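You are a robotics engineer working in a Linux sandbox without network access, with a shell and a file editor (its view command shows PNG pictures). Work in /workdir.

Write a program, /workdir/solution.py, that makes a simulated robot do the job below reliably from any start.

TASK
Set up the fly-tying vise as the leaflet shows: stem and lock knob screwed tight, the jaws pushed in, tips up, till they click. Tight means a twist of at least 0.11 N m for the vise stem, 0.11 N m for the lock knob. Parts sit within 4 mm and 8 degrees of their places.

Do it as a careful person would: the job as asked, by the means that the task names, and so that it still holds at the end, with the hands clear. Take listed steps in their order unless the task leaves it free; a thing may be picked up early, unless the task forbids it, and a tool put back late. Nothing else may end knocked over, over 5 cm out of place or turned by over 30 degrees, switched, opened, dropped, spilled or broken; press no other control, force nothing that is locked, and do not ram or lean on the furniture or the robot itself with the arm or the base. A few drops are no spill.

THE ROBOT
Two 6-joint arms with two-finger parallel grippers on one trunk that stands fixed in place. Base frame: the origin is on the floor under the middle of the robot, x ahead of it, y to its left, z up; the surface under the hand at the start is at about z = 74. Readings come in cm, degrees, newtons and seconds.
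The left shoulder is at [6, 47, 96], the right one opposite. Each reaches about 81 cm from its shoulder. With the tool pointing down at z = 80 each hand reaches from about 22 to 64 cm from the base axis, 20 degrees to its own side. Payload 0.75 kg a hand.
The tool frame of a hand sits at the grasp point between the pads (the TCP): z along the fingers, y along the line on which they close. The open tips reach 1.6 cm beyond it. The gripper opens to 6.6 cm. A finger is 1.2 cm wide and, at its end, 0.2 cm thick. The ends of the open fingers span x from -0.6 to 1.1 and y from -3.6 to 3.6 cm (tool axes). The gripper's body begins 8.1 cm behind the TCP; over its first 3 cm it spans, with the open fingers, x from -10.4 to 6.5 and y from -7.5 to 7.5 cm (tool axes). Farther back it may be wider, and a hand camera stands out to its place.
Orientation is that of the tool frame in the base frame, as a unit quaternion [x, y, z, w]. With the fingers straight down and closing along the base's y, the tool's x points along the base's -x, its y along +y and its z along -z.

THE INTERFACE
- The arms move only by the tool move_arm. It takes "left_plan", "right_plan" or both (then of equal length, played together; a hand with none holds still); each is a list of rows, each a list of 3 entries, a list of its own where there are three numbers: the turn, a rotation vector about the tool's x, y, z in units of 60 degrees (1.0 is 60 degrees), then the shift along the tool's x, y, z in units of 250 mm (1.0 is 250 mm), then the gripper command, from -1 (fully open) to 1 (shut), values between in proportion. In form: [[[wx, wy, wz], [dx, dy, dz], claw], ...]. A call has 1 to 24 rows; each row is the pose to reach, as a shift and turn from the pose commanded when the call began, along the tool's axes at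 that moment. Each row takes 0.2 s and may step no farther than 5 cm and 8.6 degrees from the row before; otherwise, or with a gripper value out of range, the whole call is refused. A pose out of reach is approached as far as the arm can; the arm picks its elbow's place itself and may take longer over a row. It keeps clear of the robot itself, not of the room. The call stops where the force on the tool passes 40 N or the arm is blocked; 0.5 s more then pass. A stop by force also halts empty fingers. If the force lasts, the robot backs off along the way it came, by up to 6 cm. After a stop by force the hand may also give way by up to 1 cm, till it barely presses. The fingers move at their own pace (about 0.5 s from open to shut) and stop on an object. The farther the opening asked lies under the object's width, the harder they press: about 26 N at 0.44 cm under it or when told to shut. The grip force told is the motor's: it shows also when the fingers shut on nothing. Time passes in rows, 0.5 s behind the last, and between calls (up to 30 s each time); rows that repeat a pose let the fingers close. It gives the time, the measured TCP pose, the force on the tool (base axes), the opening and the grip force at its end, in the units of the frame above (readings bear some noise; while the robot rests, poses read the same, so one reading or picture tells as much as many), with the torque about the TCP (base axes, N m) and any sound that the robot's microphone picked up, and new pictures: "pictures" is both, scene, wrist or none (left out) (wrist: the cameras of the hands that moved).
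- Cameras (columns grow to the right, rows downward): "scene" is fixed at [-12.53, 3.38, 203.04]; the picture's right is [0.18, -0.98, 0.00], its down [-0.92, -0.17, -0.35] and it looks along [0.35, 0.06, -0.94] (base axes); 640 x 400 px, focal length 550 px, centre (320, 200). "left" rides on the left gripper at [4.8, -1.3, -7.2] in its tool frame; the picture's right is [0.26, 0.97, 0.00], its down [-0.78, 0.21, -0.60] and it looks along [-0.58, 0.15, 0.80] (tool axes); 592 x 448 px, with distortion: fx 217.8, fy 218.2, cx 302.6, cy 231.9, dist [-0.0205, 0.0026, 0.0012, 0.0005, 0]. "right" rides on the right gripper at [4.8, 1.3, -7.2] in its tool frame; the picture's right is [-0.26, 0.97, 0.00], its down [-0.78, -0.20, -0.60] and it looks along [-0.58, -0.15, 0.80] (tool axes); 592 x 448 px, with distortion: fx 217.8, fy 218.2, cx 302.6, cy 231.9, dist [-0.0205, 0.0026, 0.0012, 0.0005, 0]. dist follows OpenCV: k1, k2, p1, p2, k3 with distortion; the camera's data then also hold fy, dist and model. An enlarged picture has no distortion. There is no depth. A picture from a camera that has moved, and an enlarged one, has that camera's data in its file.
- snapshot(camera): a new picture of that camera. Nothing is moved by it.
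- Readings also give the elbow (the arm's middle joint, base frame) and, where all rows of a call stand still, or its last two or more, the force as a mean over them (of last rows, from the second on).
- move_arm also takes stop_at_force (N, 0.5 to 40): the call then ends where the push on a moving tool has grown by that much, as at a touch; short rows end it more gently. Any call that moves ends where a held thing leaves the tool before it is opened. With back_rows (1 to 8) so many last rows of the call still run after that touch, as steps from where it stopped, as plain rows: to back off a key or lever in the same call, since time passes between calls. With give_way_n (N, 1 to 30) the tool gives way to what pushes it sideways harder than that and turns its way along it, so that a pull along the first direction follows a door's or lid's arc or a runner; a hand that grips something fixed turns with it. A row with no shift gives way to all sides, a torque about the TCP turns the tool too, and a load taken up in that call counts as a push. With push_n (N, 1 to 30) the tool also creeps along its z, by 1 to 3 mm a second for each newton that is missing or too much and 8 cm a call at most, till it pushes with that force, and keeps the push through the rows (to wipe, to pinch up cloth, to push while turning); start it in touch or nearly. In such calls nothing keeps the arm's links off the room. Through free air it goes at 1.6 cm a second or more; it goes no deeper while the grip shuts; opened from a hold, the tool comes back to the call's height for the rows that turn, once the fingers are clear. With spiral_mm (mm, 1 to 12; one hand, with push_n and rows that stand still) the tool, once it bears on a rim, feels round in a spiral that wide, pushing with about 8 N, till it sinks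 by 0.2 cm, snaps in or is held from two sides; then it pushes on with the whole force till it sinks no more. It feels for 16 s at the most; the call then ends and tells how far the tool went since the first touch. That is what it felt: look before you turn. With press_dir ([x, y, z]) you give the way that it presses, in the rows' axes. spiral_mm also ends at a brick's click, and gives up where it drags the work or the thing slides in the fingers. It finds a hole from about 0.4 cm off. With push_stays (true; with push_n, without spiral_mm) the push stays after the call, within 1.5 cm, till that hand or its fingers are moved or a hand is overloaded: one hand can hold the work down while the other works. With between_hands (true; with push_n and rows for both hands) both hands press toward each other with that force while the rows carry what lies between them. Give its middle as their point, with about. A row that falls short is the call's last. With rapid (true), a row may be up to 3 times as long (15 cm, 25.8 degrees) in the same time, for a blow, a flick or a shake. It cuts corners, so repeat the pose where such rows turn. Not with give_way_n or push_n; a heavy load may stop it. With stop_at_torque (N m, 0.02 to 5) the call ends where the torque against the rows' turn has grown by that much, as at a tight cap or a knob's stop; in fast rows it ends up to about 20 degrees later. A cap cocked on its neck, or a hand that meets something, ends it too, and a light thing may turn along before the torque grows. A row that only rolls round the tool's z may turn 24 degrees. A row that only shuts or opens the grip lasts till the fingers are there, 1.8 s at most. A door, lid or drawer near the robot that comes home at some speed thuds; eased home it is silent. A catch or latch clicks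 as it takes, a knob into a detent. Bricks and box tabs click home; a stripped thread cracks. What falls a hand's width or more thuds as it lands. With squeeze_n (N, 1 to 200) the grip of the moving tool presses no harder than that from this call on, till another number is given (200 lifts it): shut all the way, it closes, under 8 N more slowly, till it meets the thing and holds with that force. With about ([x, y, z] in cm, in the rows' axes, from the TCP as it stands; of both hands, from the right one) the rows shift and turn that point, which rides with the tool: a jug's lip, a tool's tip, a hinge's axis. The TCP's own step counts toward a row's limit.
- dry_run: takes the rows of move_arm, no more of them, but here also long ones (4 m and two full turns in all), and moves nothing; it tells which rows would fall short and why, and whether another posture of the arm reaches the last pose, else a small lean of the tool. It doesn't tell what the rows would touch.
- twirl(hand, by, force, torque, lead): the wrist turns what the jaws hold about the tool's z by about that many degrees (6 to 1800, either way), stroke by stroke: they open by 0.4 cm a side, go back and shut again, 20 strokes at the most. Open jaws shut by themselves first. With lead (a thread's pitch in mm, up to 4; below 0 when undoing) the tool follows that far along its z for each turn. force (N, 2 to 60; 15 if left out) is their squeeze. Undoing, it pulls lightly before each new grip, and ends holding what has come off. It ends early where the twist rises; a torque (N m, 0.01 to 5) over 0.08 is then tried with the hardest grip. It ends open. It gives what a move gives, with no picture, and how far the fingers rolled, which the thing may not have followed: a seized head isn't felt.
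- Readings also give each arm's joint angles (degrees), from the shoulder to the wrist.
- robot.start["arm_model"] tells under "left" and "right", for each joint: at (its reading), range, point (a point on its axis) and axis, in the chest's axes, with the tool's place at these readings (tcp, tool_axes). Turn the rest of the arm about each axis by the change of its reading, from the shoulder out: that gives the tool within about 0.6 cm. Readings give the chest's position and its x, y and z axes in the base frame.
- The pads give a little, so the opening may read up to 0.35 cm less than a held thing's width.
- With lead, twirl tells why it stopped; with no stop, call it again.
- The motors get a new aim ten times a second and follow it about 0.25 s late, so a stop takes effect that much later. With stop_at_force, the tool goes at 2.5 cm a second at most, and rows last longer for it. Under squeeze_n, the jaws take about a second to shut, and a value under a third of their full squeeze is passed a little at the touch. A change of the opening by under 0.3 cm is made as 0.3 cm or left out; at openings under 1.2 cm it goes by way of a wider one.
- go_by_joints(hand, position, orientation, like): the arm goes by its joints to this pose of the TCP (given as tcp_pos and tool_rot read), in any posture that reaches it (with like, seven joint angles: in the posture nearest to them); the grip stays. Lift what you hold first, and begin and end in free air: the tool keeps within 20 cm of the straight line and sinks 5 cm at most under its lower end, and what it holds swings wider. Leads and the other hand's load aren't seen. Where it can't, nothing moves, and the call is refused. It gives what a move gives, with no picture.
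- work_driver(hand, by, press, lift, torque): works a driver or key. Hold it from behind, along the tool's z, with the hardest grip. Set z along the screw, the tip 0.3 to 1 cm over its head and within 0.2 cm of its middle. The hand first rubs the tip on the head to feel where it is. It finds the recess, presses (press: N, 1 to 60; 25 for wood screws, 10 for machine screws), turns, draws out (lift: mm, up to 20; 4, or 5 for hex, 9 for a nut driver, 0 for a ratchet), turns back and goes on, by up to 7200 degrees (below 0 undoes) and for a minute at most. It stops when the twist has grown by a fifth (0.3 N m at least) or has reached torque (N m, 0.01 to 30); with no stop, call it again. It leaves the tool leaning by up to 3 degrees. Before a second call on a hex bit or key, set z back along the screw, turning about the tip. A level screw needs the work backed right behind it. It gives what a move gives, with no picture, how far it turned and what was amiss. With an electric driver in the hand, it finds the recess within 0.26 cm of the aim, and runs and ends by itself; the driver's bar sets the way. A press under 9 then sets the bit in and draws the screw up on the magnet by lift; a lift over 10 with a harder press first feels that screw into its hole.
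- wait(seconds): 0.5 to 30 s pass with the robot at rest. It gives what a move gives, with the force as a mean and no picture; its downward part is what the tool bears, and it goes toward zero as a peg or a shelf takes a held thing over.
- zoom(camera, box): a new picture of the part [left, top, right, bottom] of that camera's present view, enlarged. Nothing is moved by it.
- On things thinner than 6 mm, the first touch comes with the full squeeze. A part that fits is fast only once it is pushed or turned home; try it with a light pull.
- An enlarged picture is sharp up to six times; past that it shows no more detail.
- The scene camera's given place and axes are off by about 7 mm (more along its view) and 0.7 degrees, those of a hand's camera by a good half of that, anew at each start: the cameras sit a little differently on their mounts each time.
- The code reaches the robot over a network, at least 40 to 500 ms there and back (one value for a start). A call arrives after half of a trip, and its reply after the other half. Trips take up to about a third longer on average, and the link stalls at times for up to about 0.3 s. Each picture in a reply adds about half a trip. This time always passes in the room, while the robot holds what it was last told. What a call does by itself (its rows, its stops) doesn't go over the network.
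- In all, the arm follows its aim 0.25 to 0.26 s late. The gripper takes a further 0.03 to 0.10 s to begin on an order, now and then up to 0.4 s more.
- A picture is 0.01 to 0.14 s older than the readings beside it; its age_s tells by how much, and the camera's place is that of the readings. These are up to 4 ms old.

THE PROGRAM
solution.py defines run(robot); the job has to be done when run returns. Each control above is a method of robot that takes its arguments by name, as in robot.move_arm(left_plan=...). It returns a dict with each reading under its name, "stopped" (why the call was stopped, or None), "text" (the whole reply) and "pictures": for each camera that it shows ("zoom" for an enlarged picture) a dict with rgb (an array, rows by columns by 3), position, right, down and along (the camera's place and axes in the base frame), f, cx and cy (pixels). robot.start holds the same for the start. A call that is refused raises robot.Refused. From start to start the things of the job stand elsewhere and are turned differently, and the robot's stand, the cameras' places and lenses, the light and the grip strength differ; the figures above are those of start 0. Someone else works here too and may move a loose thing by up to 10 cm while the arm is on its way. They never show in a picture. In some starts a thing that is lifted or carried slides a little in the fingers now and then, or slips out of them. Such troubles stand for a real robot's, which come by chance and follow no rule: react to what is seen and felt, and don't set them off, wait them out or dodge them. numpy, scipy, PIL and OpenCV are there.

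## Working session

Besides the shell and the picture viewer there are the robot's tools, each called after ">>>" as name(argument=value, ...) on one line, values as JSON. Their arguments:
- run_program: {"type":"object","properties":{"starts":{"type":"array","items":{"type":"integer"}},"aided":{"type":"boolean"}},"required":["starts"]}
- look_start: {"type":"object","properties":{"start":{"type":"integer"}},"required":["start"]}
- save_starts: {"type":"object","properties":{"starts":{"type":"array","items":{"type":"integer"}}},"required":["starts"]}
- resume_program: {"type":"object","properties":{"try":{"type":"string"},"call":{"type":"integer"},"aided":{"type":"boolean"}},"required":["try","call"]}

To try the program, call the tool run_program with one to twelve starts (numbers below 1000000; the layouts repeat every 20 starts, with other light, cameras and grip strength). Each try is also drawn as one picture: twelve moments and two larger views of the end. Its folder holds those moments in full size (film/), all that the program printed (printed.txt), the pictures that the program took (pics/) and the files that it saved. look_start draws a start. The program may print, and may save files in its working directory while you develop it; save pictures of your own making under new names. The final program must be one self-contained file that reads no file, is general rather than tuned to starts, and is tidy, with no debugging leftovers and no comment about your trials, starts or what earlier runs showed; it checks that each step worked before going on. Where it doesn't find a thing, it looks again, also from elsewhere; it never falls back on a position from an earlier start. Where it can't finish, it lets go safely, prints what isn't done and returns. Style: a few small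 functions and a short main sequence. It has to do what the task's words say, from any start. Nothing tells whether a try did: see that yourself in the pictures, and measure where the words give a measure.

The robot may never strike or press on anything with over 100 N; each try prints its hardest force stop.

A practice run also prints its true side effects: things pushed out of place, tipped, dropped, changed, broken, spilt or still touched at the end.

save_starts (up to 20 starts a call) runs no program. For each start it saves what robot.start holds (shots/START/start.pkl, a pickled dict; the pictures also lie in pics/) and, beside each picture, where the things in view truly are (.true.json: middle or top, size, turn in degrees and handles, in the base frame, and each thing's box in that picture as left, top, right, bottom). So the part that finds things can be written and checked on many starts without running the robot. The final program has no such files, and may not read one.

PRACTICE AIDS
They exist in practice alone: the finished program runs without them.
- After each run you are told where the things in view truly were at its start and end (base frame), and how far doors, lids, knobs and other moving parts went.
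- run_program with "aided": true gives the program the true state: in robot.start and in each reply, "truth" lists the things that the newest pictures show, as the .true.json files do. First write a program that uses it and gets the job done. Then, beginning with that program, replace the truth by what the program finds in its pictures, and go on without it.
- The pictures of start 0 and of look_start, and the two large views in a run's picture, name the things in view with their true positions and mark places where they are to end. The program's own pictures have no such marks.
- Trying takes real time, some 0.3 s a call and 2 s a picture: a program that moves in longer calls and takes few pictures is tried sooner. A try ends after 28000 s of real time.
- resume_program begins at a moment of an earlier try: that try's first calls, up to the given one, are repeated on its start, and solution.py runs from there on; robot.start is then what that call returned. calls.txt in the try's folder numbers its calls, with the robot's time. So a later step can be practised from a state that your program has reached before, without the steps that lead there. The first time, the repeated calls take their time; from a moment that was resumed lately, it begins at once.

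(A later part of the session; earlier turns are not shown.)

```bash
cd /workdir && sed -n '/straddle .*knob/,$p' runs/037_start7/log.txt | grep -v 'CHECKPOINT\| turn ' | cut -c1-330
```

```text
[286 550s] straddle [ 0.02  0.09  0.09  0.14 -0.06 -0.13] [ 0.03 -0.02  0.04 -0.07 -0.99  0.  ]  TRUE ped (40.3 18.4 75.4; -10.0) knob [-0.06 -0.01 19.9 ] yaw -134 tilt 0
[344 651s] hand yaw -19.7
[346 653s] look left pedestal pedestal -0.20 |stem board 0.13 |jaws board 0.34 |head 0.25 |dish 0.03 |cradle 0.32 |knob 0.34 moved [ 0.02  0.09  0.09  0.14  0.11 -0.12]
[349 661s] look right pedestal head 0.17 |cradle 0.33 |sleeve -0.16 |knob 0.16 moved [-0.07 -0.22  0.2   0.64  0.17  0.1 ]
[350 661s] look right knob knob 0.25 0.23 moved [ 0.02 -0.02 -0.01  0.09 -0.1   0.04]
[350 661s] tight knob False True [  0.    -0.    18.52  -0.03   0.01 -20.2 ]  TRUE ped (40.4 18.5 75.4; -10.0) knob [ 0.04  0.01 19.3 ] yaw -155 tilt 0 head [-0.33 -1.37 17.4 ] yaw -53 tilt 90 dish [3.79 0.06 5.6 ] yaw -179 tilt 0 cradle [ 4.01 -4.67 15.3 ] yaw 130 tilt 2
[350 661s] plan jaws left 1.02 [ 3.94 -0.    1.17] tilt 12
[354 672s] look left jaws jaws 0.19 0.16 |jaws board 0.09 moved [ 0.11 -0.03 -0.28  0.47 -0.59  0.05]
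[356 674s] look left jaws jaws 0.18 0.23 |jaws board 0.02 moved [ 0.08 -0.11 -0.04  0.14 -0.07  0.06]
[358 678s] grip jaws 1.52 [-3.67 -0.05  1.86]
[360 679s] look left jaws jaws 0.20 0.21 |pedestal 0.44 |jaws board -0.24 moved [ 0.06 -0.01  0.03  0.56 -0.1   0.01]
[363 690s] look right jaws jaws 0.34 0.30 |head 0.14 0.23 |jaws board 0.06 |dish 0.21 |cradle 0.27 |sleeve -0.22 |knob 0.04 |stem 0.23 moved [ 0.22 -0.24 -0.36 -0.81  0.47  0.93]
[364 690s] look left jaws jaws 0.23 0.22 |head 0.35 0.33 0.35 |pedestal 0.13 0.10 |stem board 0.27 |jaws board 0.12 |dish 0.06 |cradle 0.35 |knob 0.48 moved [-0.05  0.    0.06  0.36 -0.19 -0.01]
[366 695s] look right jaws jaws 0.33 0.21 |head 0.09 moved [ 0.13 -0.03 -0.4  -1.17 -0.54 -0.05]
[367 695s] look left jaws jaws 0.18 0.20 |head 0.24 0.14 moved [ 0.05 -0.    0.02  0.18 -0.06  0.42]
[369 700s] look right jaws jaws 0.17 0.16 |head 0.12 0.10 moved [ 0.16 -0.17 -0.27 -0.34  0.28  0.08]
[370 700s] look left jaws jaws 0.20 0.15 |head 0.23 0.18 moved [-0.01  0.01  0.03  0.04  0.16  0.04]
[370 700s] peck jaws [ 1.84  0.05 -0.04  0.1  -0.37  0.1 ] sunk 0.16 trim [0. 0. 0.] [-8.2, 3.8, 2.3]  TRUE ped (40.4 18.5 75.4; -10.0) jaws [ 8.04  0.1  18.  ] yaw 133 tilt 90
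[372 706s] look right jaws jaws 0.26 0.21 |head 0.15 0.11 moved [ 0.08  0.02  0.01 -0.26 -0.29  0.93]
[373 706s] look left jaws jaws 0.20 0.16 |head 0.22 0.16 moved [ 0.06 -0.02  0.02 -0.1  -0.14  0.15]
[373 706s] peck jaws [ 1.31 -0.01  0.13 -0.05 -0.57 -0.11] sunk 0.69 trim [0. 0. 0.] [1.7, -1.9, -6.9]  TRUE ped (40.4 18.5 75.4; -10.0) jaws [ 7.45 -0.   18.1 ] yaw 164 tilt 89
[375 710s] look right jaws jaws 0.16 0.21 |head 0.17 0.11 moved [ 0.07 -0.09 -0.02  0.3   0.28  0.55]
[376 710s] look left jaws jaws 0.23 0.24 |head 0.19 0.21 moved [ 0.04  0.01  0.   -0.09  0.06 -0.17]
[376 710s] slide [ 0.3  -0.02  0.09  0.25  0.04  0.14] [-1.1  1.  -1.3]  TRUE ped (40.4 18.5 75.4; -10.0) jaws [ 6.43  0.02 18.1 ] yaw 174 tilt 89
[376 710s] steady cradle right 3.24 [-0.64  0.64  0.8 ] tilt -90
[380 721s] look right cradle cradle 0.19 0.23 |jaws board -0.07 |head 0.09 |jaws 0.32 |sleeve 0.03 moved [ 0.01  0.14  0.18  0.34 -0.54 -0.07]
[382 723s] look right cradle cradle 0.20 0.19 |jaws board -0.05 |head 0.07 |jaws 0.35 |sleeve 0.24 moved [ 0.14  0.    0.16 -0.02 -0.03  0.08]
[386 731s] press 4 [ 3.94 -0.67  0.01] [-7.5  2.8  0.2] | [-4.34  0.73 -8.01] [ 2.7 -4.  11.4] | [ 0.12 -0.07 -0.04 -0.04  0.04 -0.05] [-0.02  0.03 -0.02  0.27  0.18  0.28]  TRUE ped (40.4 18.5 75.4; -10.0) jaws [ 6.33  0.01 18.  ] yaw 175 tilt 89
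[388 734s] press 8 [ 7.89 -1.33  0.02] [-5.4 -0.6 -1.6] | [ -8.68   1.46 -11.02] [ 8.9 -1.5 10.9] | [ 0.1  -0.06 -0.04 -0.05 -0.06 -0.21] [-0.03 -0.01 -0.01 -0.02  0.07  0.16]  TRUE ped (40.4 18.5 75.4; -10.0) jaws [ 6.33  0.01 18.  ] yaw 171 tilt 89
[390 738s] press 11 [10.85 -1.83  0.03] [-7.2 -2.  -4.9] | [ -8.79   1.48 -11.02] [ 9.9 -0.6 10.7] | [ 0.11 -0.02 -0.04  0.01 -0.14 -0.34] [-0.03 -0.01 -0.   -0.1  -0.02  0.18]  TRUE ped (40.4 18.5 75.4; -10.0) jaws [ 6.33  0.01 18.1 ] yaw 161 tilt 90
[392 741s] press 13 [12.82 -2.16  0.03] [-8.2 -2.6 -5.9] | [ -8.8    1.49 -11.02] [11.3  0.4 10.8] | [ 0.11 -0.02 -0.03 -0.01 -0.2  -0.48] [-0.02 -0.   -0.   -0.06  0.2   0.15]  TRUE ped (40.4 18.5 75.4; -10.0) jaws [ 6.33  0.01 18.1 ] yaw 161 tilt 90
[394 745s] press 14 [13.8  -2.33  0.04] [-9.4 -1.9 -7.9] | [ -8.8    1.49 -11.02] [11.2  0.  12.6] | [ 0.11 -0.02 -0.03 -0.04 -0.21 -0.37] [-0.02 -0.01 -0.01 -0.06  0.21  0.15]  TRUE ped (40.4 18.5 75.4; -10.0) jaws [ 6.33  0.01 18.1 ] yaw 166 tilt 90
[396 748s] press 15 [14.79 -2.5   0.04] [-9.8 -3.4 -8.3] | [ -8.8    1.49 -11.02] [11.4  1.4 12.4] | [ 0.12 -0.02 -0.02 -0.08 -0.22 -0.27] [-0.02 -0.01 -0.01 -0.03  0.26  0.11]  TRUE ped (40.4 18.5 75.4; -10.0) jaws [ 6.33  0.01 18.1 ] yaw 170 tilt 89
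[398 751s] press 16 [15.78 -2.66  0.04] [-9.  -3.1 -8. ] | [ -8.8    1.49 -11.02] [11.   1.6 14.3] | [ 0.13 -0.02 -0.02 -0.06 -0.3  -0.25] [-0.03 -0.02 -0.02  0.26  0.43  0.13]  TRUE ped (40.4 18.5 75.4; -10.0) jaws [ 6.33  0.01 18.1 ] yaw 174 tilt 89
[400 755s] press 17 [16.76 -2.83  0.04] [-11.7  -0.4  -9.8] | [ -8.81   1.49 -11.02] [ 9.4  0.4 11.8] | [ 0.14 -0.01 -0.01 -0.02 -0.34 -0.45] [-0.01  0.01 -0.02 -0.1   0.3   0.11]  TRUE ped (40.4 18.5 75.4; -10.0) jaws [ 6.33  0.01 18.1 ] yaw 173 tilt 89
[402 758s] press 18 [17.75 -3.    0.05] [-15.3  -1.4 -10. ] | [ -8.81   1.49 -11.02] [12.2  1.8 11.3] | [ 0.16 -0.02  0.01  0.02 -0.32 -0.5 ] [-0.   -0.01 -0.02 -0.11  0.29  0.1 ]  TRUE ped (40.4 18.5 75.4; -10.0) jaws [ 6.24 -0.01 18.1 ] yaw 178 tilt 89
[404 761s] press 19 [18.73 -3.16  0.05] [-13.8  -1.6  -6.2] | [ -8.81   1.49 -11.02] [11.9  1.  14.4] | [ 0.18 -0.02  0.03 -0.12 -0.38 -0.21] [-0.   -0.02 -0.02  0.09  0.43  0.11]  TRUE ped (40.4 18.5 75.4; -10.0) jaws [ 6.24 -0.01 18.1 ] yaw 179 tilt 88
[406 765s] press 20 [19.72 -3.33  0.05] [-13.6  -1.9  -5.9] | [ -8.82   1.49 -11.02] [11.3  3.1 12.2] | [ 0.19 -0.01  0.03 -0.06 -0.5  -0.4 ] [-0.   -0.02 -0.03  0.1   0.43  0.11]  TRUE ped (40.4 18.5 75.4; -10.0) jaws [ 6.24 -0.01 18.1 ] yaw 177 tilt 89
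[407 766s]    ! move_arm None ['heard: snap']
[408 768s] press 21 [20.71 -3.5   0.05] [-14.9  -0.8 -11. ] | [ -8.82   1.49 -11.02] [ 9.9  0.3 13.1] | [ 0.27 -0.03  0.02 -0.14 -0.76 -0.49] [-0.   -0.02 -0.03 -0.03  0.36  0.11]  TRUE ped (40.4 18.5 75.4; -10.0) jaws [ 6.14 -0.03 18.1 ] yaw 176 tilt 89
[410 772s] press 17 [16.76 -2.83  0.04] [-13.6   1.  -12.1] | [ -8.81   1.49 -11.02] [11.8  3.2 11.6] | [ 0.26 -0.03  0.02 -0.1  -0.67 -0.52] [ 0.01 -0.01 -0.02 -0.07  0.38  0.05]  TRUE ped (40.4 18.5 75.4; -10.0) jaws [ 6.14 -0.03 18.1 ] yaw 176 tilt 89
[412 775s] press 13 [12.82 -2.16  0.03] [ -7.9  -1.2 -14.8] | [ -8.8    1.49 -11.02] [11.2  1.5 13. ] | [ 0.24 -0.02  0.02 -0.01 -0.52 -0.53] [-0.   -0.02 -0.02 -0.02  0.35  0.11]  TRUE ped (40.4 18.5 75.4; -10.0) jaws [ 6.14 -0.03 18.1 ] yaw 175 tilt 89
[414 778s] press 9 [ 8.87 -1.5   0.02] [ -3.6  -2.2 -11.3] | [ -8.79   1.48 -11.02] [10.6  1.1 13.2] | [ 0.23  0.01  0.01 -0.05 -0.38 -0.32] [-0.02 -0.02 -0.03  0.17  0.4   0.12]  TRUE ped (40.4 18.5 75.4; -10.0) jaws [ 6.24 -0.01 18.1 ] yaw 175 tilt 89
[416 782s] press 5 [ 4.93 -0.83  0.01] [ 0.3 -4.  -3.4] | [ -5.42   0.92 -10.01] [ 5.1 -1.  11.7] | [ 0.24  0.07 -0.02  0.   -0.34 -0.24] [-0.03  0.06 -0.03 -0.08  0.13  0.12]  TRUE ped (40.4 18.5 75.4; -10.0) jaws [ 6.25 -0.11 18.  ] yaw -180 tilt 89
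[417 782s] TROUBLE a move was refused: row 1 steps farther than a row can; nothing moved
[429 802s] look left pedestal pedestal -0.13 moved [ 0.08 -0.08  0.12  0.36  0.25  0.99]
[430 802s] look right pedestal pedestal -0.05 |stem 0.35 0.32 0.64 moved [-0.13  0.05 -0.07 -0.03 -0.33  0.02]
[430 802s] discover dish [0.8, 0.78, 0.76, 0.75] ('pedestal', array([ 44.94,  17.32,  78.68,   0.2 ,   0.15, 170.28])) {'dish': ([40.6, 18.4, 79.6], -9.0, 0)}
[430 802s] discover cradle [0.52, 0.49, 0.38, 0.33] ('pedestal', array([44.86, 17.19, 87.29, -0.76,  3.85, 85.32])) {'cradle': ([44.8, 23.9, 89.3], -95.0, 2)}
[430 802s] review True [array([-0.01, -0.  , -0.03,  0.27, -0.18,  0.32]), array([ -0.06,   0.07,   0.09,   2.73,   2.39, -34.53])]  TRUE ped (40.4 18.5 75.4; -10.0) dish [3.79 0.06 5.6 ] yaw -179 tilt 0 cradle [ 0.6  -6.08 15.3 ] yaw 95 tilt 2
[430 802s] plan cradle right 5.75 [-0.64  0.64  0.8 ] tilt -90
[434 817s] look right cradle cradle 0.43 0.40 0.34 |head 0.12 |jaws 0.24 |sleeve -0.08 moved [ 0.05 -0.06  0.19 -3.13 -0.37 -0.42]
[436 820s] look right cradle cradle 0.37 0.37 0.28 |jaws board 0.16 |head 0.18 |jaws 0.35 |sleeve -0.01 moved [ 0.03 -0.18  0.47 -2.22 -1.56 -0.1 ]
[439 827s] grip cradle 2.06 [-0.69 -0.05  0.83]
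[440 829s]    ! move_arm None ['right hand out of reach, approached as far as the arm can: row 8 (row 8: joint 4 at its end (1 is at the shoulder); short by 1.0 cm and 2.0 degrees)']
[440 829s] guide cradle [  0.1   -0.21  -0.26   1.54   1.72 -17.42] [ 4.6  6.3 -0.4]
[442 833s] look left cradle cradle 0.32 0.31 |pedestal 0.10 |stem board 0.26 |head 0.08 |jaws 0.24 |dish 0.01 |sleeve -0.17 |stem 0.44 moved [-0.12 -0.28 -0.21  1.4   1.51  0.96]
[443 833s] look right cradle cradle 0.23 0.20 |pedestal 0.30 0.34 0.15 |jaws board 0.21 |head 0.16 |jaws 0.33 |dish 0.26 |sleeve 0.10 moved [ 0.11 -0.02  0.22  0.93  0.12 -0.2 ]
[443 833s] lay cradle [ -0.02   0.04  -0.     0.31  -1.01 -19.14] [2.9, 5.1, 0.6]  TRUE ped (40.4 18.5 75.4; -10.0) cradle [ 2.24 -5.59 15.7 ] yaw 111 tilt 2
[444 837s]    ! move_arm None ['right hand out of reach, approached as far as the arm can: row 2 (row 2: joint 4 at its end (1 is at the shoulder); short by 1.1 cm and 3.0 degrees)']
[444 837s] guide cradle [  0.06  -0.05   0.15   0.44  -1.32 -18.96] [ 1.7  2.4 -1.6]
[445 837s] look left cradle cradle 0.32 0.33 0.31 |pedestal 0.06 |stem board 0.30 |head 0.04 |jaws 0.25 |dish 0.00 |sleeve -0.14 |stem 0.50 moved [-0.02 -0.04  0.16  1.52  1.1   0.57]
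[446 837s] look right cradle cradle 0.23 0.23 |pedestal 0.27 0.28 |jaws board -0.07 |head 0.05 |jaws 0.31 |dish 0.16 |sleeve 0.19 moved [ 0.17 -0.06  0.11  0.23  0.19 -0.42]
[446 837s] lay cradle [  0.04   0.02   0.06   0.4   -0.9  -19.17] [1.7, 2.4, -1.6]  TRUE ped (40.4 18.5 75.4; -10.0) cradle [ 2.24 -5.59 15.8 ] yaw 111 tilt 2
[447 841s]    ! move_arm None ['right hand out of reach, approached as far as the arm can: row 2 (row 2: joint 4 at its end (1 is at the shoulder); short by 1.1 cm and 3.0 degrees)']
[447 841s] guide cradle [  0.11  -0.13   0.6    0.22  -1.38 -19.28] [-2.6 -4.3 -5.5]
[448 841s] look left cradle cradle 0.37 0.42 0.33 |pedestal 0.04 |stem board 0.22 |head 0.08 |jaws 0.29 |dish 0.02 |sleeve -0.10 |stem 0.44 moved [ 0.07  0.02  0.07  0.43  1.56 -0.29]
[449 841s] look right cradle cradle 0.32 0.30 |pedestal 0.32 0.29 |jaws board 0.02 |head 0.06 |jaws 0.27 |dish 0.17 |sleeve 0.26 |knob 0.20 moved [ 0.17 -0.05  0.12  0.29  0.31 -0.02]
[449 841s] lay cradle [  0.07   0.     0.52   0.36  -1.73 -19.22] [-2.6, -4.3, -5.5]  TRUE ped (40.4 18.5 75.4; -10.0) cradle [ 2.26 -5.69 16.3 ] yaw 111 tilt 2
[450 846s]    ! move_arm None ['right hand out of reach, approached as far as the arm can: row 2 (row 2: joint 4 at its end (1 is at the shoulder); short by 0.9 cm and 2.0 degrees)']
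[450 846s] guide cradle [  0.19  -0.12   0.79   0.32  -2.11 -19.05] [-2.  -2.7 -8.2]
[451 846s] look left cradle cradle 0.32 0.32 0.31 |pedestal 0.05 |stem board 0.19 |head 0.17 |jaws 0.25 |dish 0.03 |sleeve -0.07 |stem 0.36 moved [ 0.05  0.02  0.08  0.43  1.8  -0.03]
[452 846s] look right cradle cradle 0.30 0.24 |pedestal 0.25 0.20 |jaws board -0.08 |head 0.12 |jaws 0.27 |dish 0.18 |sleeve 0.13 |knob 0.19 moved [ 0.19 -0.09  0.15  0.35  0.38 -0.1 ]
[452 846s] lay cradle [  0.02   0.02   0.76   0.03  -2.07 -19.03] [-2.0, -2.7, -8.2]  TRUE ped (40.4 18.5 75.4; -10.0) cradle [ 2.16 -5.71 16.5 ] yaw 111 tilt 2
[453 851s]    ! move_arm None ['right hand out of reach, approached as far as the arm can: row 2 (row 2: joint 4 at its end (1 is at the shoulder); short by 0.9 cm and 2.0 degrees)']
[453 851s] guide cradle [  0.17  -0.16   1.22  -0.27  -2.45 -18.91] [ -3.6  -2.8 -10.9]
[455 854s]    stop at {'left': [6.7, -6.6, 0.0, 128.3, 57.8, 51.4, -102.6], 'right': [60.1, 60.8, 0.0, 64.2, -175.5, 33.9, -4.2]} {'left': [-0.6, 0.4, 0.2], 'right': [-1.0, -2.0, 1.3]}
[455 854s]    ! move_arm stopped in row 4 (right hand): the arm was blocked; the commanded pose is now the measured one ['stopped in row 4 (right hand): the arm was blocked; the commanded pose is now the measured one']
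[455 854s] TROUBLE the right arm was stopped: stopped in row 4 (right hand): the arm was blocked; the commanded pose is now the measured one
[467 876s] look left pedestal pedestal 0.01 moved [-0.06 -0.41  0.02  0.34  0.03  0.3 ]
[468 876s] look right pedestal pedestal -0.06 |stem 0.32 0.41 0.42 moved [-0.1   0.02  0.11 -0.23 -0.37  0.29]
[468 876s] discover cradle [0.51, 0.46, 0.33, 0.32] ('pedestal', array([ 45.01,  17.29,  87.22,  -3.11,   1.52, 102.8 ])) {'cradle': ([42.9, 23.8, 89.3], -77.0, 2)}
[468 876s] plan cradle left 5.52 [-0.25  0.43  1.2 ] tilt 90
[473 894s] look left cradle cradle 0.32 0.35 0.31 |head 0.15 |sleeve -0.21 |knob 0.52 |stem 0.29 moved [-0.04  0.12  0.06 -0.03 -0.02  0.29]
[475 897s] look left cradle cradle 0.35 0.32 0.31 |head 0.10 |sleeve -0.00 |stem 0.25 moved [-0.04  0.03 -0.05 -0.04 -0.08  0.07]
[477 901s] grip cradle 1.98 [1.19 0.01 0.4 ]
[478 904s] guide cradle [-0.03 -0.   -0.05 -0.12  0.41  0.27] [-2.1  3.2  3.3]
[479 908s]    ! move_arm None ['right hand out of reach, approached as far as the arm can: row 18 (row 18: the arm would meet the other arm; short by 4.0 cm and 4.0 degrees)', 'the left forearm leant on something, up to 6 N']
[480 909s]    ! move_arm None ['right hand out of reach, approached as far as the arm can: row 1 (row 1: the arm would meet the other arm; short by 2.4 cm and 3.0 degrees)', 'the left forearm leant on something, up to 5 N']
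[481 910s]    ! move_arm None ['right hand out of reach, approached as far as the arm can: row 1 (row 1: the arm would meet the other arm; short by 2.3 cm and 2.0 degrees)', 'the left forearm leant on something, up to 5 N']
[482 910s] look right cradle cradle 0.71 0.70 0.71 |head 0.88 |jaws 0.85 |knob 0.26 moved [-0.16  0.01  0.21  0.02 -0.21 -0.08]
[483 910s] look left cradle cradle 0.78 0.67 0.41 |jaws board -0.08 |head 0.26 |dish -0.07 |sleeve -0.06 |knob 0.63 moved [ 0.04 -0.04 -0.15 29.81 -1.15 -1.19]
[483 910s] lay cradle [ -0.1    0.01  -0.11  -1.66   0.5  -30.75] [-1.4, -0.1, 4.5]  TRUE ped (40.4 18.5 75.4; -10.0) cradle [ 1.2  -5.98 15.5 ] yaw 101 tilt 0
[484 914s]    ! move_arm None ['left hand out of reach, approached as far as the arm can: row 1 (row 1: the arm would meet the other arm; short by 0.3 cm and 1.0 degrees)', 'the left forearm leant on something, up to 5 N']
[484 914s] guide cradle [ -0.09  -0.05  -0.06  -1.79   0.59 -30.76] [-0.9  0.1  4.3]
[485 914s] look right cradle cradle 0.75 0.76 0.68 |head 0.85 |jaws 0.92 |knob 0.30 moved [ 0.02 -0.02 -0.02  0.02  0.02 -0.01]
< truncated lines 97-99 >
...e arm would meet the other arm; short by 1.9 cm and 3.0 degrees)', 'the left forearm leant on something, up to 4 N']
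[487 918s] guide cradle [ -0.03  -0.09   0.01  -0.99   0.45 -30.63] [-1.5  0.4  5.2]
[488 918s] look right cradle cradle 0.83 0.76 0.71 |head 0.83 |jaws 0.90 |knob 0.31 moved [ 0.02 -0.02 -0.02  0.02  0.02 -0.02]
[489 918s] look left cradle cradle 0.37 0.37 0.39 |jaws board -0.28 |head 0.26 |dish -0.02 |sleeve -0.08 |knob 0.63 moved [-0.01 -0.06  0.06  0.17 -0.44 -0.65]
[489 918s] lay cradle [ -0.02  -0.02  -0.03  -0.76   0.12 -30.68] [-1.5, 0.4, 5.2]  TRUE ped (40.4 18.5 75.4; -10.0) cradle [ 1.2  -5.98 15.5 ] yaw 101 tilt 0
[490 922s]    ! move_arm None ['left hand out of reach, approached as far as the arm can: row 1 (row 1: the arm would meet the other arm; short by 1.9 cm and 3.0 degrees)', 'the left forearm leant on something, up to 4 N']
[490 922s] guide cradle [ -0.02  -0.08   0.02  -0.78   0.15 -30.64] [-1.7 -0.2  4.4]
[491 922s] look right cradle cradle 0.80 0.82 0.76 |head 0.86 |jaws 0.90 |knob 0.26 moved [-0.02 -0.02  0.09 -0.09 -0.03  0.05]
[492 922s] look left cradle cradle 0.37 0.36 0.37 |jaws board -0.26 |head 0.24 |dish -0.04 |sleeve -0.10 |knob 0.64 moved [-0.   -0.06  0.04 -0.01 -0.23 -1.09]
[492 922s] lay cradle [ -0.03  -0.02  -0.03  -0.93   0.58 -30.51] [-1.7, -0.2, 4.4]  TRUE ped (40.4 18.5 75.4; -10.0) cradle [ 1.2  -5.98 15.5 ] yaw 101 tilt 0
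[493 925s]    ! move_arm None ['left hand out of reach, approached as far as the arm can: row 1 (row 1: the arm would meet the other arm; short by 1.9 cm and 3.0 degrees)', 'the left forearm leant on something, up to 4 N']
[493 925s] guide cradle [ -0.03  -0.07   0.02  -0.95   0.62 -30.48] [-1.  -0.7  4.6]
[494 927s]    ! move_arm None ['the left forearm leant on something, up to 4 N']
[495 929s]    ! move_arm None ['left hand out of reach, approached as far as the arm can: row 4 (row 4: joint 2 at its end (1 is at the shoulder); short by 1.7 cm and 0.0 degrees)', 'the left forearm leant on something, up to 4 N']
[496 929s] look right cradle cradle 0.22 0.20 |head 0.17 |jaws 0.45 |sleeve 1.03 |knob 0.24 moved [-0.38 -0.21 -0.05  0.13 -0.28 -1.28]
[497 929s] look left cradle cradle 0.42 0.43 0.43 |jaws board -0.11 |head 0.15 |jaws 0.25 |dish 0.17 |sleeve -0.12 |knob 0.56 moved [-0.05 -0.04 -0.04  0.93  0.33 -0.44]
[497 929s] laid cradle [ -0.04  -0.01   0.05  -1.14   2.28 -30.1 ]  TRUE ped (40.4 18.5 75.4; -10.0) cradle [ 1.2  -5.98 15.3 ] yaw 101 tilt 2
[497 929s] plan cradle right 3.43 [-0.64  0.64  0.8 ] tilt -90
[498 935s]    ! move_arm None ['left hand out of reach, approached as far as the arm can: row 1 (row 1: the arm would meet the other arm; short by 2.2 cm and 3.0 degrees)']
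[499 936s]    ! move_arm None ['left hand out of reach, approached as far as the arm can: row 1 (row 1: the arm would meet the other arm; short by 2.9 cm and 6.0 degrees)']
[500 937s]    ! move_arm None ['left hand out of reach, approached as far as the arm can: row 1 (row 1: the arm would meet the other arm; short by 2.9 cm and 6.0 degrees)']
[501 938s]    ! move_arm None ['the left forearm leant on something, up to 4 N']
[502 939s]    ! move_arm None ['right hand out of reach, approached as far as the arm can: row 1 (row 1: the arm would meet the other arm; short by 1.0 cm and 5.0 degrees)']
[503 939s] TROUBLE a move was refused: row 1 steps farther than a row can; nothing moved
[507 944s]    ! move_arm None ['left hand out of reach, approached as far as the arm can: row 2 (row 2: joint 2 at its end (1 is at the shoulder); short by 0.7 cm and 0.0 degrees)', 'the left forearm leant on something, up to 7 N']
[513 960s] look left pedestal pedestal -0.22 moved [-0.16 -0.04 -0.09  0.24  0.01  0.48]
[514 960s] look right pedestal pedestal -0.01 |stem 0.36 0.29 moved [-0.    0.01  0.03 -0.03 -0.27  0.17]
[514 960s] discover cradle [0.58, 0.51, 0.38, 0.3] ('pedestal', array([44.93, 17.35, 87.21, -1.61,  0.55, 90.98])) {'cradle': ([44.2, 23.9, 89.3], -89.0, 2)}
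[514 960s] plan cradle right 3.44 [-0.64  0.64  0.8 ] tilt -90
[519 975s] look right cradle cradle 0.34 0.30 |head 0.15 |jaws 0.24 |sleeve 0.40 moved [ 0.2   0.15  0.22 -0.95 -0.62 -0.29]
[521 978s] look right cradle cradle 0.26 0.28 |jaws board -0.30 |head 0.13 |jaws 0.45 |sleeve 0.36 |stem 0.61 moved [ 0.2  -0.02  0.15  0.02 -0.07 -0.05]
[523 982s] grip cradle 2.06 [-0.78 -0.    0.68]
[524 984s]    ! move_arm None ['right hand out of reach, approached as far as the arm can: row 6 (row 6: joint 4 at its end (1 is at the shoulder); short by 1.3 cm and 4.0 degrees)']
[524 984s] guide cradle [  0.09  -0.08  -0.07   0.06   1.53 -18.19] [-2.2 -3.3  1. ]
[526 988s] look left cradle cradle 0.34 0.33 0.30 |pedestal 0.09 |stem board 0.35 |head 0.17 |jaws 0.31 |dish 0.09 |sleeve -0.14 |knob 0.12 |stem 0.71 moved [ 0.07 -0.15 -0.09  0.31 -0.61 -1.32]
[527 988s] look right cradle cradle 0.26 0.19 |pedestal 0.12 0.25 |jaws board -0.08 |head 0.06 |jaws 0.33 |dish 0.23 |sleeve 0.14 |stem 0.24 moved [ 0.16 -0.03  0.27  1.98  0.65 -0.08]
[527 988s] lay cradle [ -0.01   0.05   0.03   0.93   1.09 -15.75] [0.0, -0.7, 0.4]  TRUE ped (40.4 18.5 75.4; -10.0) cradle [ 2.36 -5.67 15.4 ] yaw 113 tilt 1
[528 992s]    ! move_arm None ['right hand out of reach, approached as far as the arm can: row 2 (row 2: joint 4 at its end (1 is at the shoulder); short by 0.9 cm and 2.0 degrees)']
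[528 992s] guide cradle [  0.1   -0.02   0.21   1.02   0.98 -15.51] [-1.5 -3.2 -2.9]
[529 992s] look left cradle cradle 0.36 0.34 0.48 |pedestal 0.13 0.09 |stem board 0.36 |head 0.17 |jaws 0.29 |dish 0.07 |sleeve -0.15 |knob 0.12 |stem 0.50 moved [ 0.1  -0.04  0.08  2.36 -1.03  0.31]
[530 992s] look right cradle cradle 0.21 0.16 |pedestal 0.19 0.14 |jaws board 0.06 |head -0.05 |jaws 0.28 |dish 0.15 |sleeve 0.26 |stem 0.23 moved [ 0.19 -0.08  0.13  0.38 -0.15 -0.1 ]
[530 992s] lay cradle [  0.     0.04   0.03   1.09   1.14 -17.54] [-1.5, -3.2, -2.9]  TRUE ped (40.4 18.5 75.4; -10.0) cradle [ 2.36 -5.67 15.5 ] yaw 113 tilt 1
[531 997s]    ! move_arm None ['right hand out of reach, approached as far as the arm can: row 2 (row 2: joint 4 at its end (1 is at the shoulder); short by 1.1 cm and 2.0 degrees)']
[531 997s] guide cradle [  0.13  -0.14   0.88   0.51   0.41 -17.53] [-3.4 -4.2 -5. ]
[532 997s] look left cradle cradle 0.31 0.31 |pedestal 0.12 |stem board 0.44 |head 0.17 |jaws 0.27 |dish 0.04 |sleeve -0.08 |knob 0.14 |stem 0.49 moved [ 0.09  0.    0.06  0.41 -0.48 -0.14]
[533 997s] look right cradle cradle 0.31 0.25 |pedestal 0.21 0.17 |jaws board 0.08 |head 0.09 |jaws 0.27 |dish 0.11 |sleeve 0.26 |knob 0.44 moved [ 0.22 -0.02  0.16  0.22  0.27  0.13]
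[533 997s] lay cradle [ -0.01   0.02   0.82   0.18  -0.03 -17.62] [-3.4, -4.2, -5.0]  TRUE ped (40.4 18.5 75.4; -10.0) cradle [ 2.38 -5.77 16.3 ] yaw 113 tilt 0
[534 1002s]    ! move_arm None ['right hand out of reach, approached as far as the arm can: row 2 (row 2: joint 4 at its end (1 is at the shoulder); short by 0.9 cm and 2.0 degrees)']
[534 1002s] guide cradle [  0.15  -0.12   1.42   0.14  -0.64 -17.51] [ -3.5  -4.9 -10.9]
[535 1002s] look left cradle cradle 0.35 0.43 0.28 |pedestal 0.12 0.13 |stem board 0.48 |head 0.22 |jaws 0.24 |dish 0.07 |sleeve -0.10 |knob 0.15 |stem 0.44 moved [ 0.11 -0.05  0.07  0.6  -0.31 -0.18]
[536 1002s] look right cradle cradle 0.25 0.25 |pedestal 0.17 0.23 |jaws board 0.04 |head 0.14 |jaws 0.29 |dish 0.11 |sleeve 0.26 |knob 0.32 moved [ 0.24 -0.03  0.14  0.05  0.26 -0.05]
[536 1002s] lay cradle [  0.03  -0.     1.18   0.31   0.12 -17.94] [-3.5, -4.9, -10.9]  TRUE ped (40.4 18.5 75.5; -9.0) cradle [ 2.29 -5.84 16.7 ] yaw 112 tilt 0
[537 1006s]    ! move_arm None ['right hand out of reach, approached as far as the arm can: row 2 (row 2: joint 4 at its end (1 is at the shoulder); short by 0.9 cm and 2.0 degrees)']
[537 1006s] guide cradle [  0.14  -0.11   1.39   0.16   0.22 -17.74] [ -0.3  -0.6 -16.8]
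[539 1009s]    stop at {'left': [0.2, -1.9, 0.0, 136.2, 76.1, 56.2, -127.0], 'right': [59.7, 60.9, 0.0, 64.6, -175.8, 36.4, -4.2]} {'left': [-0.4, -1.0, -0.7], 'right': [-1.5, -2.6, 1.7]}
[539 1009s]    ! move_arm stopped in row 4 (right hand): the arm was blocked; the commanded pose is now the measured one ['stopped in row 4 (right hand): the arm was blocked; the commanded pose is now the measured one']
[539 1009s] TROUBLE the right arm was stopped: stopped in row 4 (right hand): the arm was blocked; the commanded pose is now the measured one
[550 1031s] look left pedestal pedestal 0.01 moved [ 0.11 -0.28 -0.02  0.42  0.1   0.78]
[551 1031s] look right pedestal pedestal -0.08 |stem 0.42 0.28 moved [-0.08 -0.13 -0.    0.01 -0.33  0.37]
[551 1031s] discover cradle [0.51, 0.4, 0.3, 0.4] ('pedestal', array([ 44.94,  17.31,  87.26,  -2.6 ,   1.26, 101.48])) {'cradle': ([43.1, 23.8, 89.3], -78.0, 2)}
[551 1031s] plan cradle left 5.61 [-0.25  0.43  1.2 ] tilt 90
[556 1049s] look left cradle cradle 0.35 0.38 0.30 |head 0.16 |sleeve -0.02 |knob 0.39 |stem 0.31 moved [ 0.02  0.07  0.08 -0.   -0.4  -0.09]
[558 1052s] look left cradle cradle 0.32 0.33 0.34 |head 0.10 |sleeve 0.27 |stem 0.20 moved [-0.02  0.01 -0.06  0.05 -0.02  0.08]
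[560 1056s] grip cradle 2.04 [1.08 0.01 0.5 ]
[561 1059s] guide cradle [-0.11  0.06 -0.05 -0.42  0.2   0.16] [-1.9  3.5  2.6]
[562 1063s]    ! move_arm None ['right hand out of reach, approached as far as the arm can: row 18 (row 18: the arm would meet the other arm; short by 3.8 cm and 4.0 degrees)', 'the left forearm leant on something, up to 4 N']
[563 1064s]    ! move_arm None ['right hand out of reach, approached as far as the arm can: row 1 (row 1: the arm would meet the other arm; short by 2.3 cm and 2.0 degrees)', 'the left forearm leant on something, up to 4 N']
[564 1065s]    ! move_arm None ['right hand out of reach, approached as far as the arm can: row 1 (row 1: the arm would meet the other arm; short by 2.1 cm and 2.0 degrees)', 'the left forearm leant on something, up to 4 N']
[565 1065s] look right cradle cradle 0.77 0.74 0.70 |head 0.71 |jaws 0.95 |knob 0.23 moved [-0.18 -0.03  0.19  0.   -0.26  0.01]
[566 1065s] look left cradle cradle 0.74 0.44 0.45 |jaws board -0.26 |head 0.17 |dish -0.01 |sleeve 0.23 |knob 0.64 moved [-0.09 -0.01 -0.06 21.08  0.81  0.42]
[566 1065s] lay cradle [ -0.    -0.02   0.01   0.65  -0.09 -21.28] [-4.4, 3.5, 2.7]  TRUE ped (40.4 18.5 75.4; -10.0) cradle [ 1.97 -5.74 15.5 ] yaw 109 tilt 1
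[567 1070s]    ! move_arm None ['left hand out of reach, approached as far as the arm can: row 4 (row 4: joint 2 at its end (1 is at the shoulder); short by 0.4 cm and 3.0 degrees)']
[567 1070s] guide cradle [ -0.07  -0.06   0.1    0.17   0.31 -14.81] [-2.1  4.7  0. ]
[568 1070s] look right cradle cradle 0.80 0.79 0.76 |head 0.72 |jaws 0.93 |sleeve 1.06 |knob 0.22 moved [-0.36 -0.19 -0.01  0.15 -0.26  0.13]
[569 1070s] look left cradle cradle 0.26 0.26 |jaws board -0.06 |head 0.19 |dish 0.02 |sleeve 0.03 |knob 0.71 moved [ 0.02 -0.08  0.02  0.55 -0.11 -1.38]
[569 1070s] lay cradle [ -0.01  -0.01   0.03  -0.82   0.89 -14.79] [-2.1, 4.7, 0.0]  TRUE ped (40.4 18.5 75.4; -10.0) cradle [ 2.64 -5.52 15.5 ] yaw 116 tilt 1
[570 1074s]    ! move_arm None ['left hand out of reach, approached as far as the arm can: row 2 (row 2: joint 2, 5 at its end (1 is at the shoulder); short by 0.4 cm and 2.0 degrees)']
[570 1074s] guide cradle [ -0.01  -0.04   0.55  -0.76   1.9  -13.4 ] [-0.9  4.  -0.4]
[571 1074s] look right cradle cradle 0.73 0.71 0.73 |head 1.03 |jaws 0.88 |sleeve 0.99 |knob 0.33 moved [-0.04 -0.05 -0.02  0.05 -0.01  0.02]
[572 1074s] look left cradle cradle 0.30 0.31 |jaws board -0.21 |head 0.20 |dish 0.01 |sleeve 0.01 |knob 0.52 moved [ 0.02 -0.03  0.02  0.01  0.62 -1.97]
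[572 1074s] lay cradle [ -0.    -0.     0.46  -0.9    1.78 -13.55] [-0.9, 4.0, -0.4]  TRUE ped (40.4 18.5 75.4; -10.0) cradle [ 2.83 -5.49 15.8 ] yaw 117 tilt 2
[573 1077s]    ! move_arm None ['left hand out of reach, approached as far as the arm can: row 2 (row 2: joint 2, 5 at its end (1 is at the shoulder); short by 0.4 cm and 2.0 degrees)']
[573 1077s] guide cradle [ -0.02  -0.04   0.65  -0.4    2.54 -12.57] [ 0.9  3.5 -3.3]
[574 1077s] look right cradle cradle 0.73 0.72 0.70 |head 1.11 |jaws 0.87 |sleeve 1.08 |knob 0.60 moved [ 0.17  0.03 -0.06  0.    0.12 -0.09]
[575 1077s] look left cradle cradle 0.25 0.27 |jaws board -0.19 |head 0.27 |dish -0.02 |sleeve -0.08 |knob 0.53 moved [-0.   -0.05  0.03 -0.04  1.28 -2.31]
[575 1077s] lay cradle [ -0.01  -0.     0.62  -0.78   2.57 -12.4 ] [0.9, 3.5, -3.3]  TRUE ped (40.4 18.5 75.4; -10.0) cradle [ 2.92 -5.37 15.9 ] yaw 118 tilt 3
[576 1081s]    ! move_arm None ['left hand out of reach, approached as far as the arm can: row 2 (row 2: joint 2, 5 at its end (1 is at the shoulder); short by 0.5 cm and 3.0 degrees)', 'the left forearm leant on something, up to 5 N']
[576 1081s] guide cradle [ -0.04  -0.07   0.67  -0.21   3.39 -11.48] [-4.1  9.4 -8.8]
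[577 1083s]    ! move_arm None ['the left forearm leant on something, up to 6 N']
[578 1084s]    ! move_arm None ['left hand out of reach, approached as far as the arm can: row 1 (row 1: joint 2, 5 at its end (1 is at the shoulder); short by 0.9 cm and 1.0 degrees)', 'the left forearm leant on something, up to 6 N']
[579 1084s] look right cradle cradle 0.74 0.65 0.64 |head 1.19 |jaws 0.78 |sleeve 1.13 |knob 0.96 moved [ 0.3   0.08 -0.05 -0.03  0.2  -0.18]
[580 1084s] look left cradle cradle 0.22 0.18 |jaws board -0.27 |head 0.16 |dish -0.03 |sleeve -0.07 |knob 0.48 moved [ 0.63  0.07  0.07 -0.03  0.02  1.29]
[580 1084s] laid cradle [  0.02  -0.01   0.02   0.64   2.52 -11.73]  TRUE ped (40.4 18.5 75.4; -10.0) cradle [ 2.92 -5.37 15.3 ] yaw 119 tilt 2
[580 1084s] plan cradle right 3.96 [-0.64  0.64  0.8 ] tilt -90
[580 1084s] TROUBLE there is no free way for the left arm
[581 1090s]    ! move_arm None ['the left forearm leant on something, up to 5 N']
[584 1093s]    ! move_arm None ['left hand out of reach, approached as far as the arm can: row 1 (row 1: joint 2, 5 at its end (1 is at the shoulder); short by 1.0 cm and 0.0 degrees)', 'the left forearm leant on something, up to 5 N']
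[585 1097s]    ! move_arm None ['the left forearm leant on something, up to 5 N']
[585 1097s] TROUBLE there is no free way for the left arm
[589 1102s]    ! move_arm None ['left hand out of reach, approached as far as the arm can: row 1 (row 1: joint 2, 5 at its end (1 is at the shoulder); short by 0.8 cm and 0.0 degrees)']
[589 1102s] TROUBLE there is no free way for the left arm
[593 1107s]    ! move_arm None ['left hand out of reach, approached as far as the arm can: row 1 (row 1: joint 2, 5 at its end (1 is at the shoulder); short by 1.0 cm and 0.0 degrees)']
[593 1107s] END  TRUE ped (40.4 18.5 75.4; -10.0) stem [ 0.04  0.01 10.6 ] yaw 90 tilt 0 dish [3.79 0.06 5.6 ] yaw -179 tilt 0 sleeve [0.04 0.01 9.9 ] yaw 113 tilt 0 cradle [ 2.92 -5.37 15.3 ] yaw 118 tilt 2 head [-0.33 -1.37 17.4 ] yaw -170 tilt 90 knob [ 0.04  0.01 19.3 ] yaw -156 tilt 0 jaws [ 6.25 -0.11 18.  ] yaw 167 tilt 9
```

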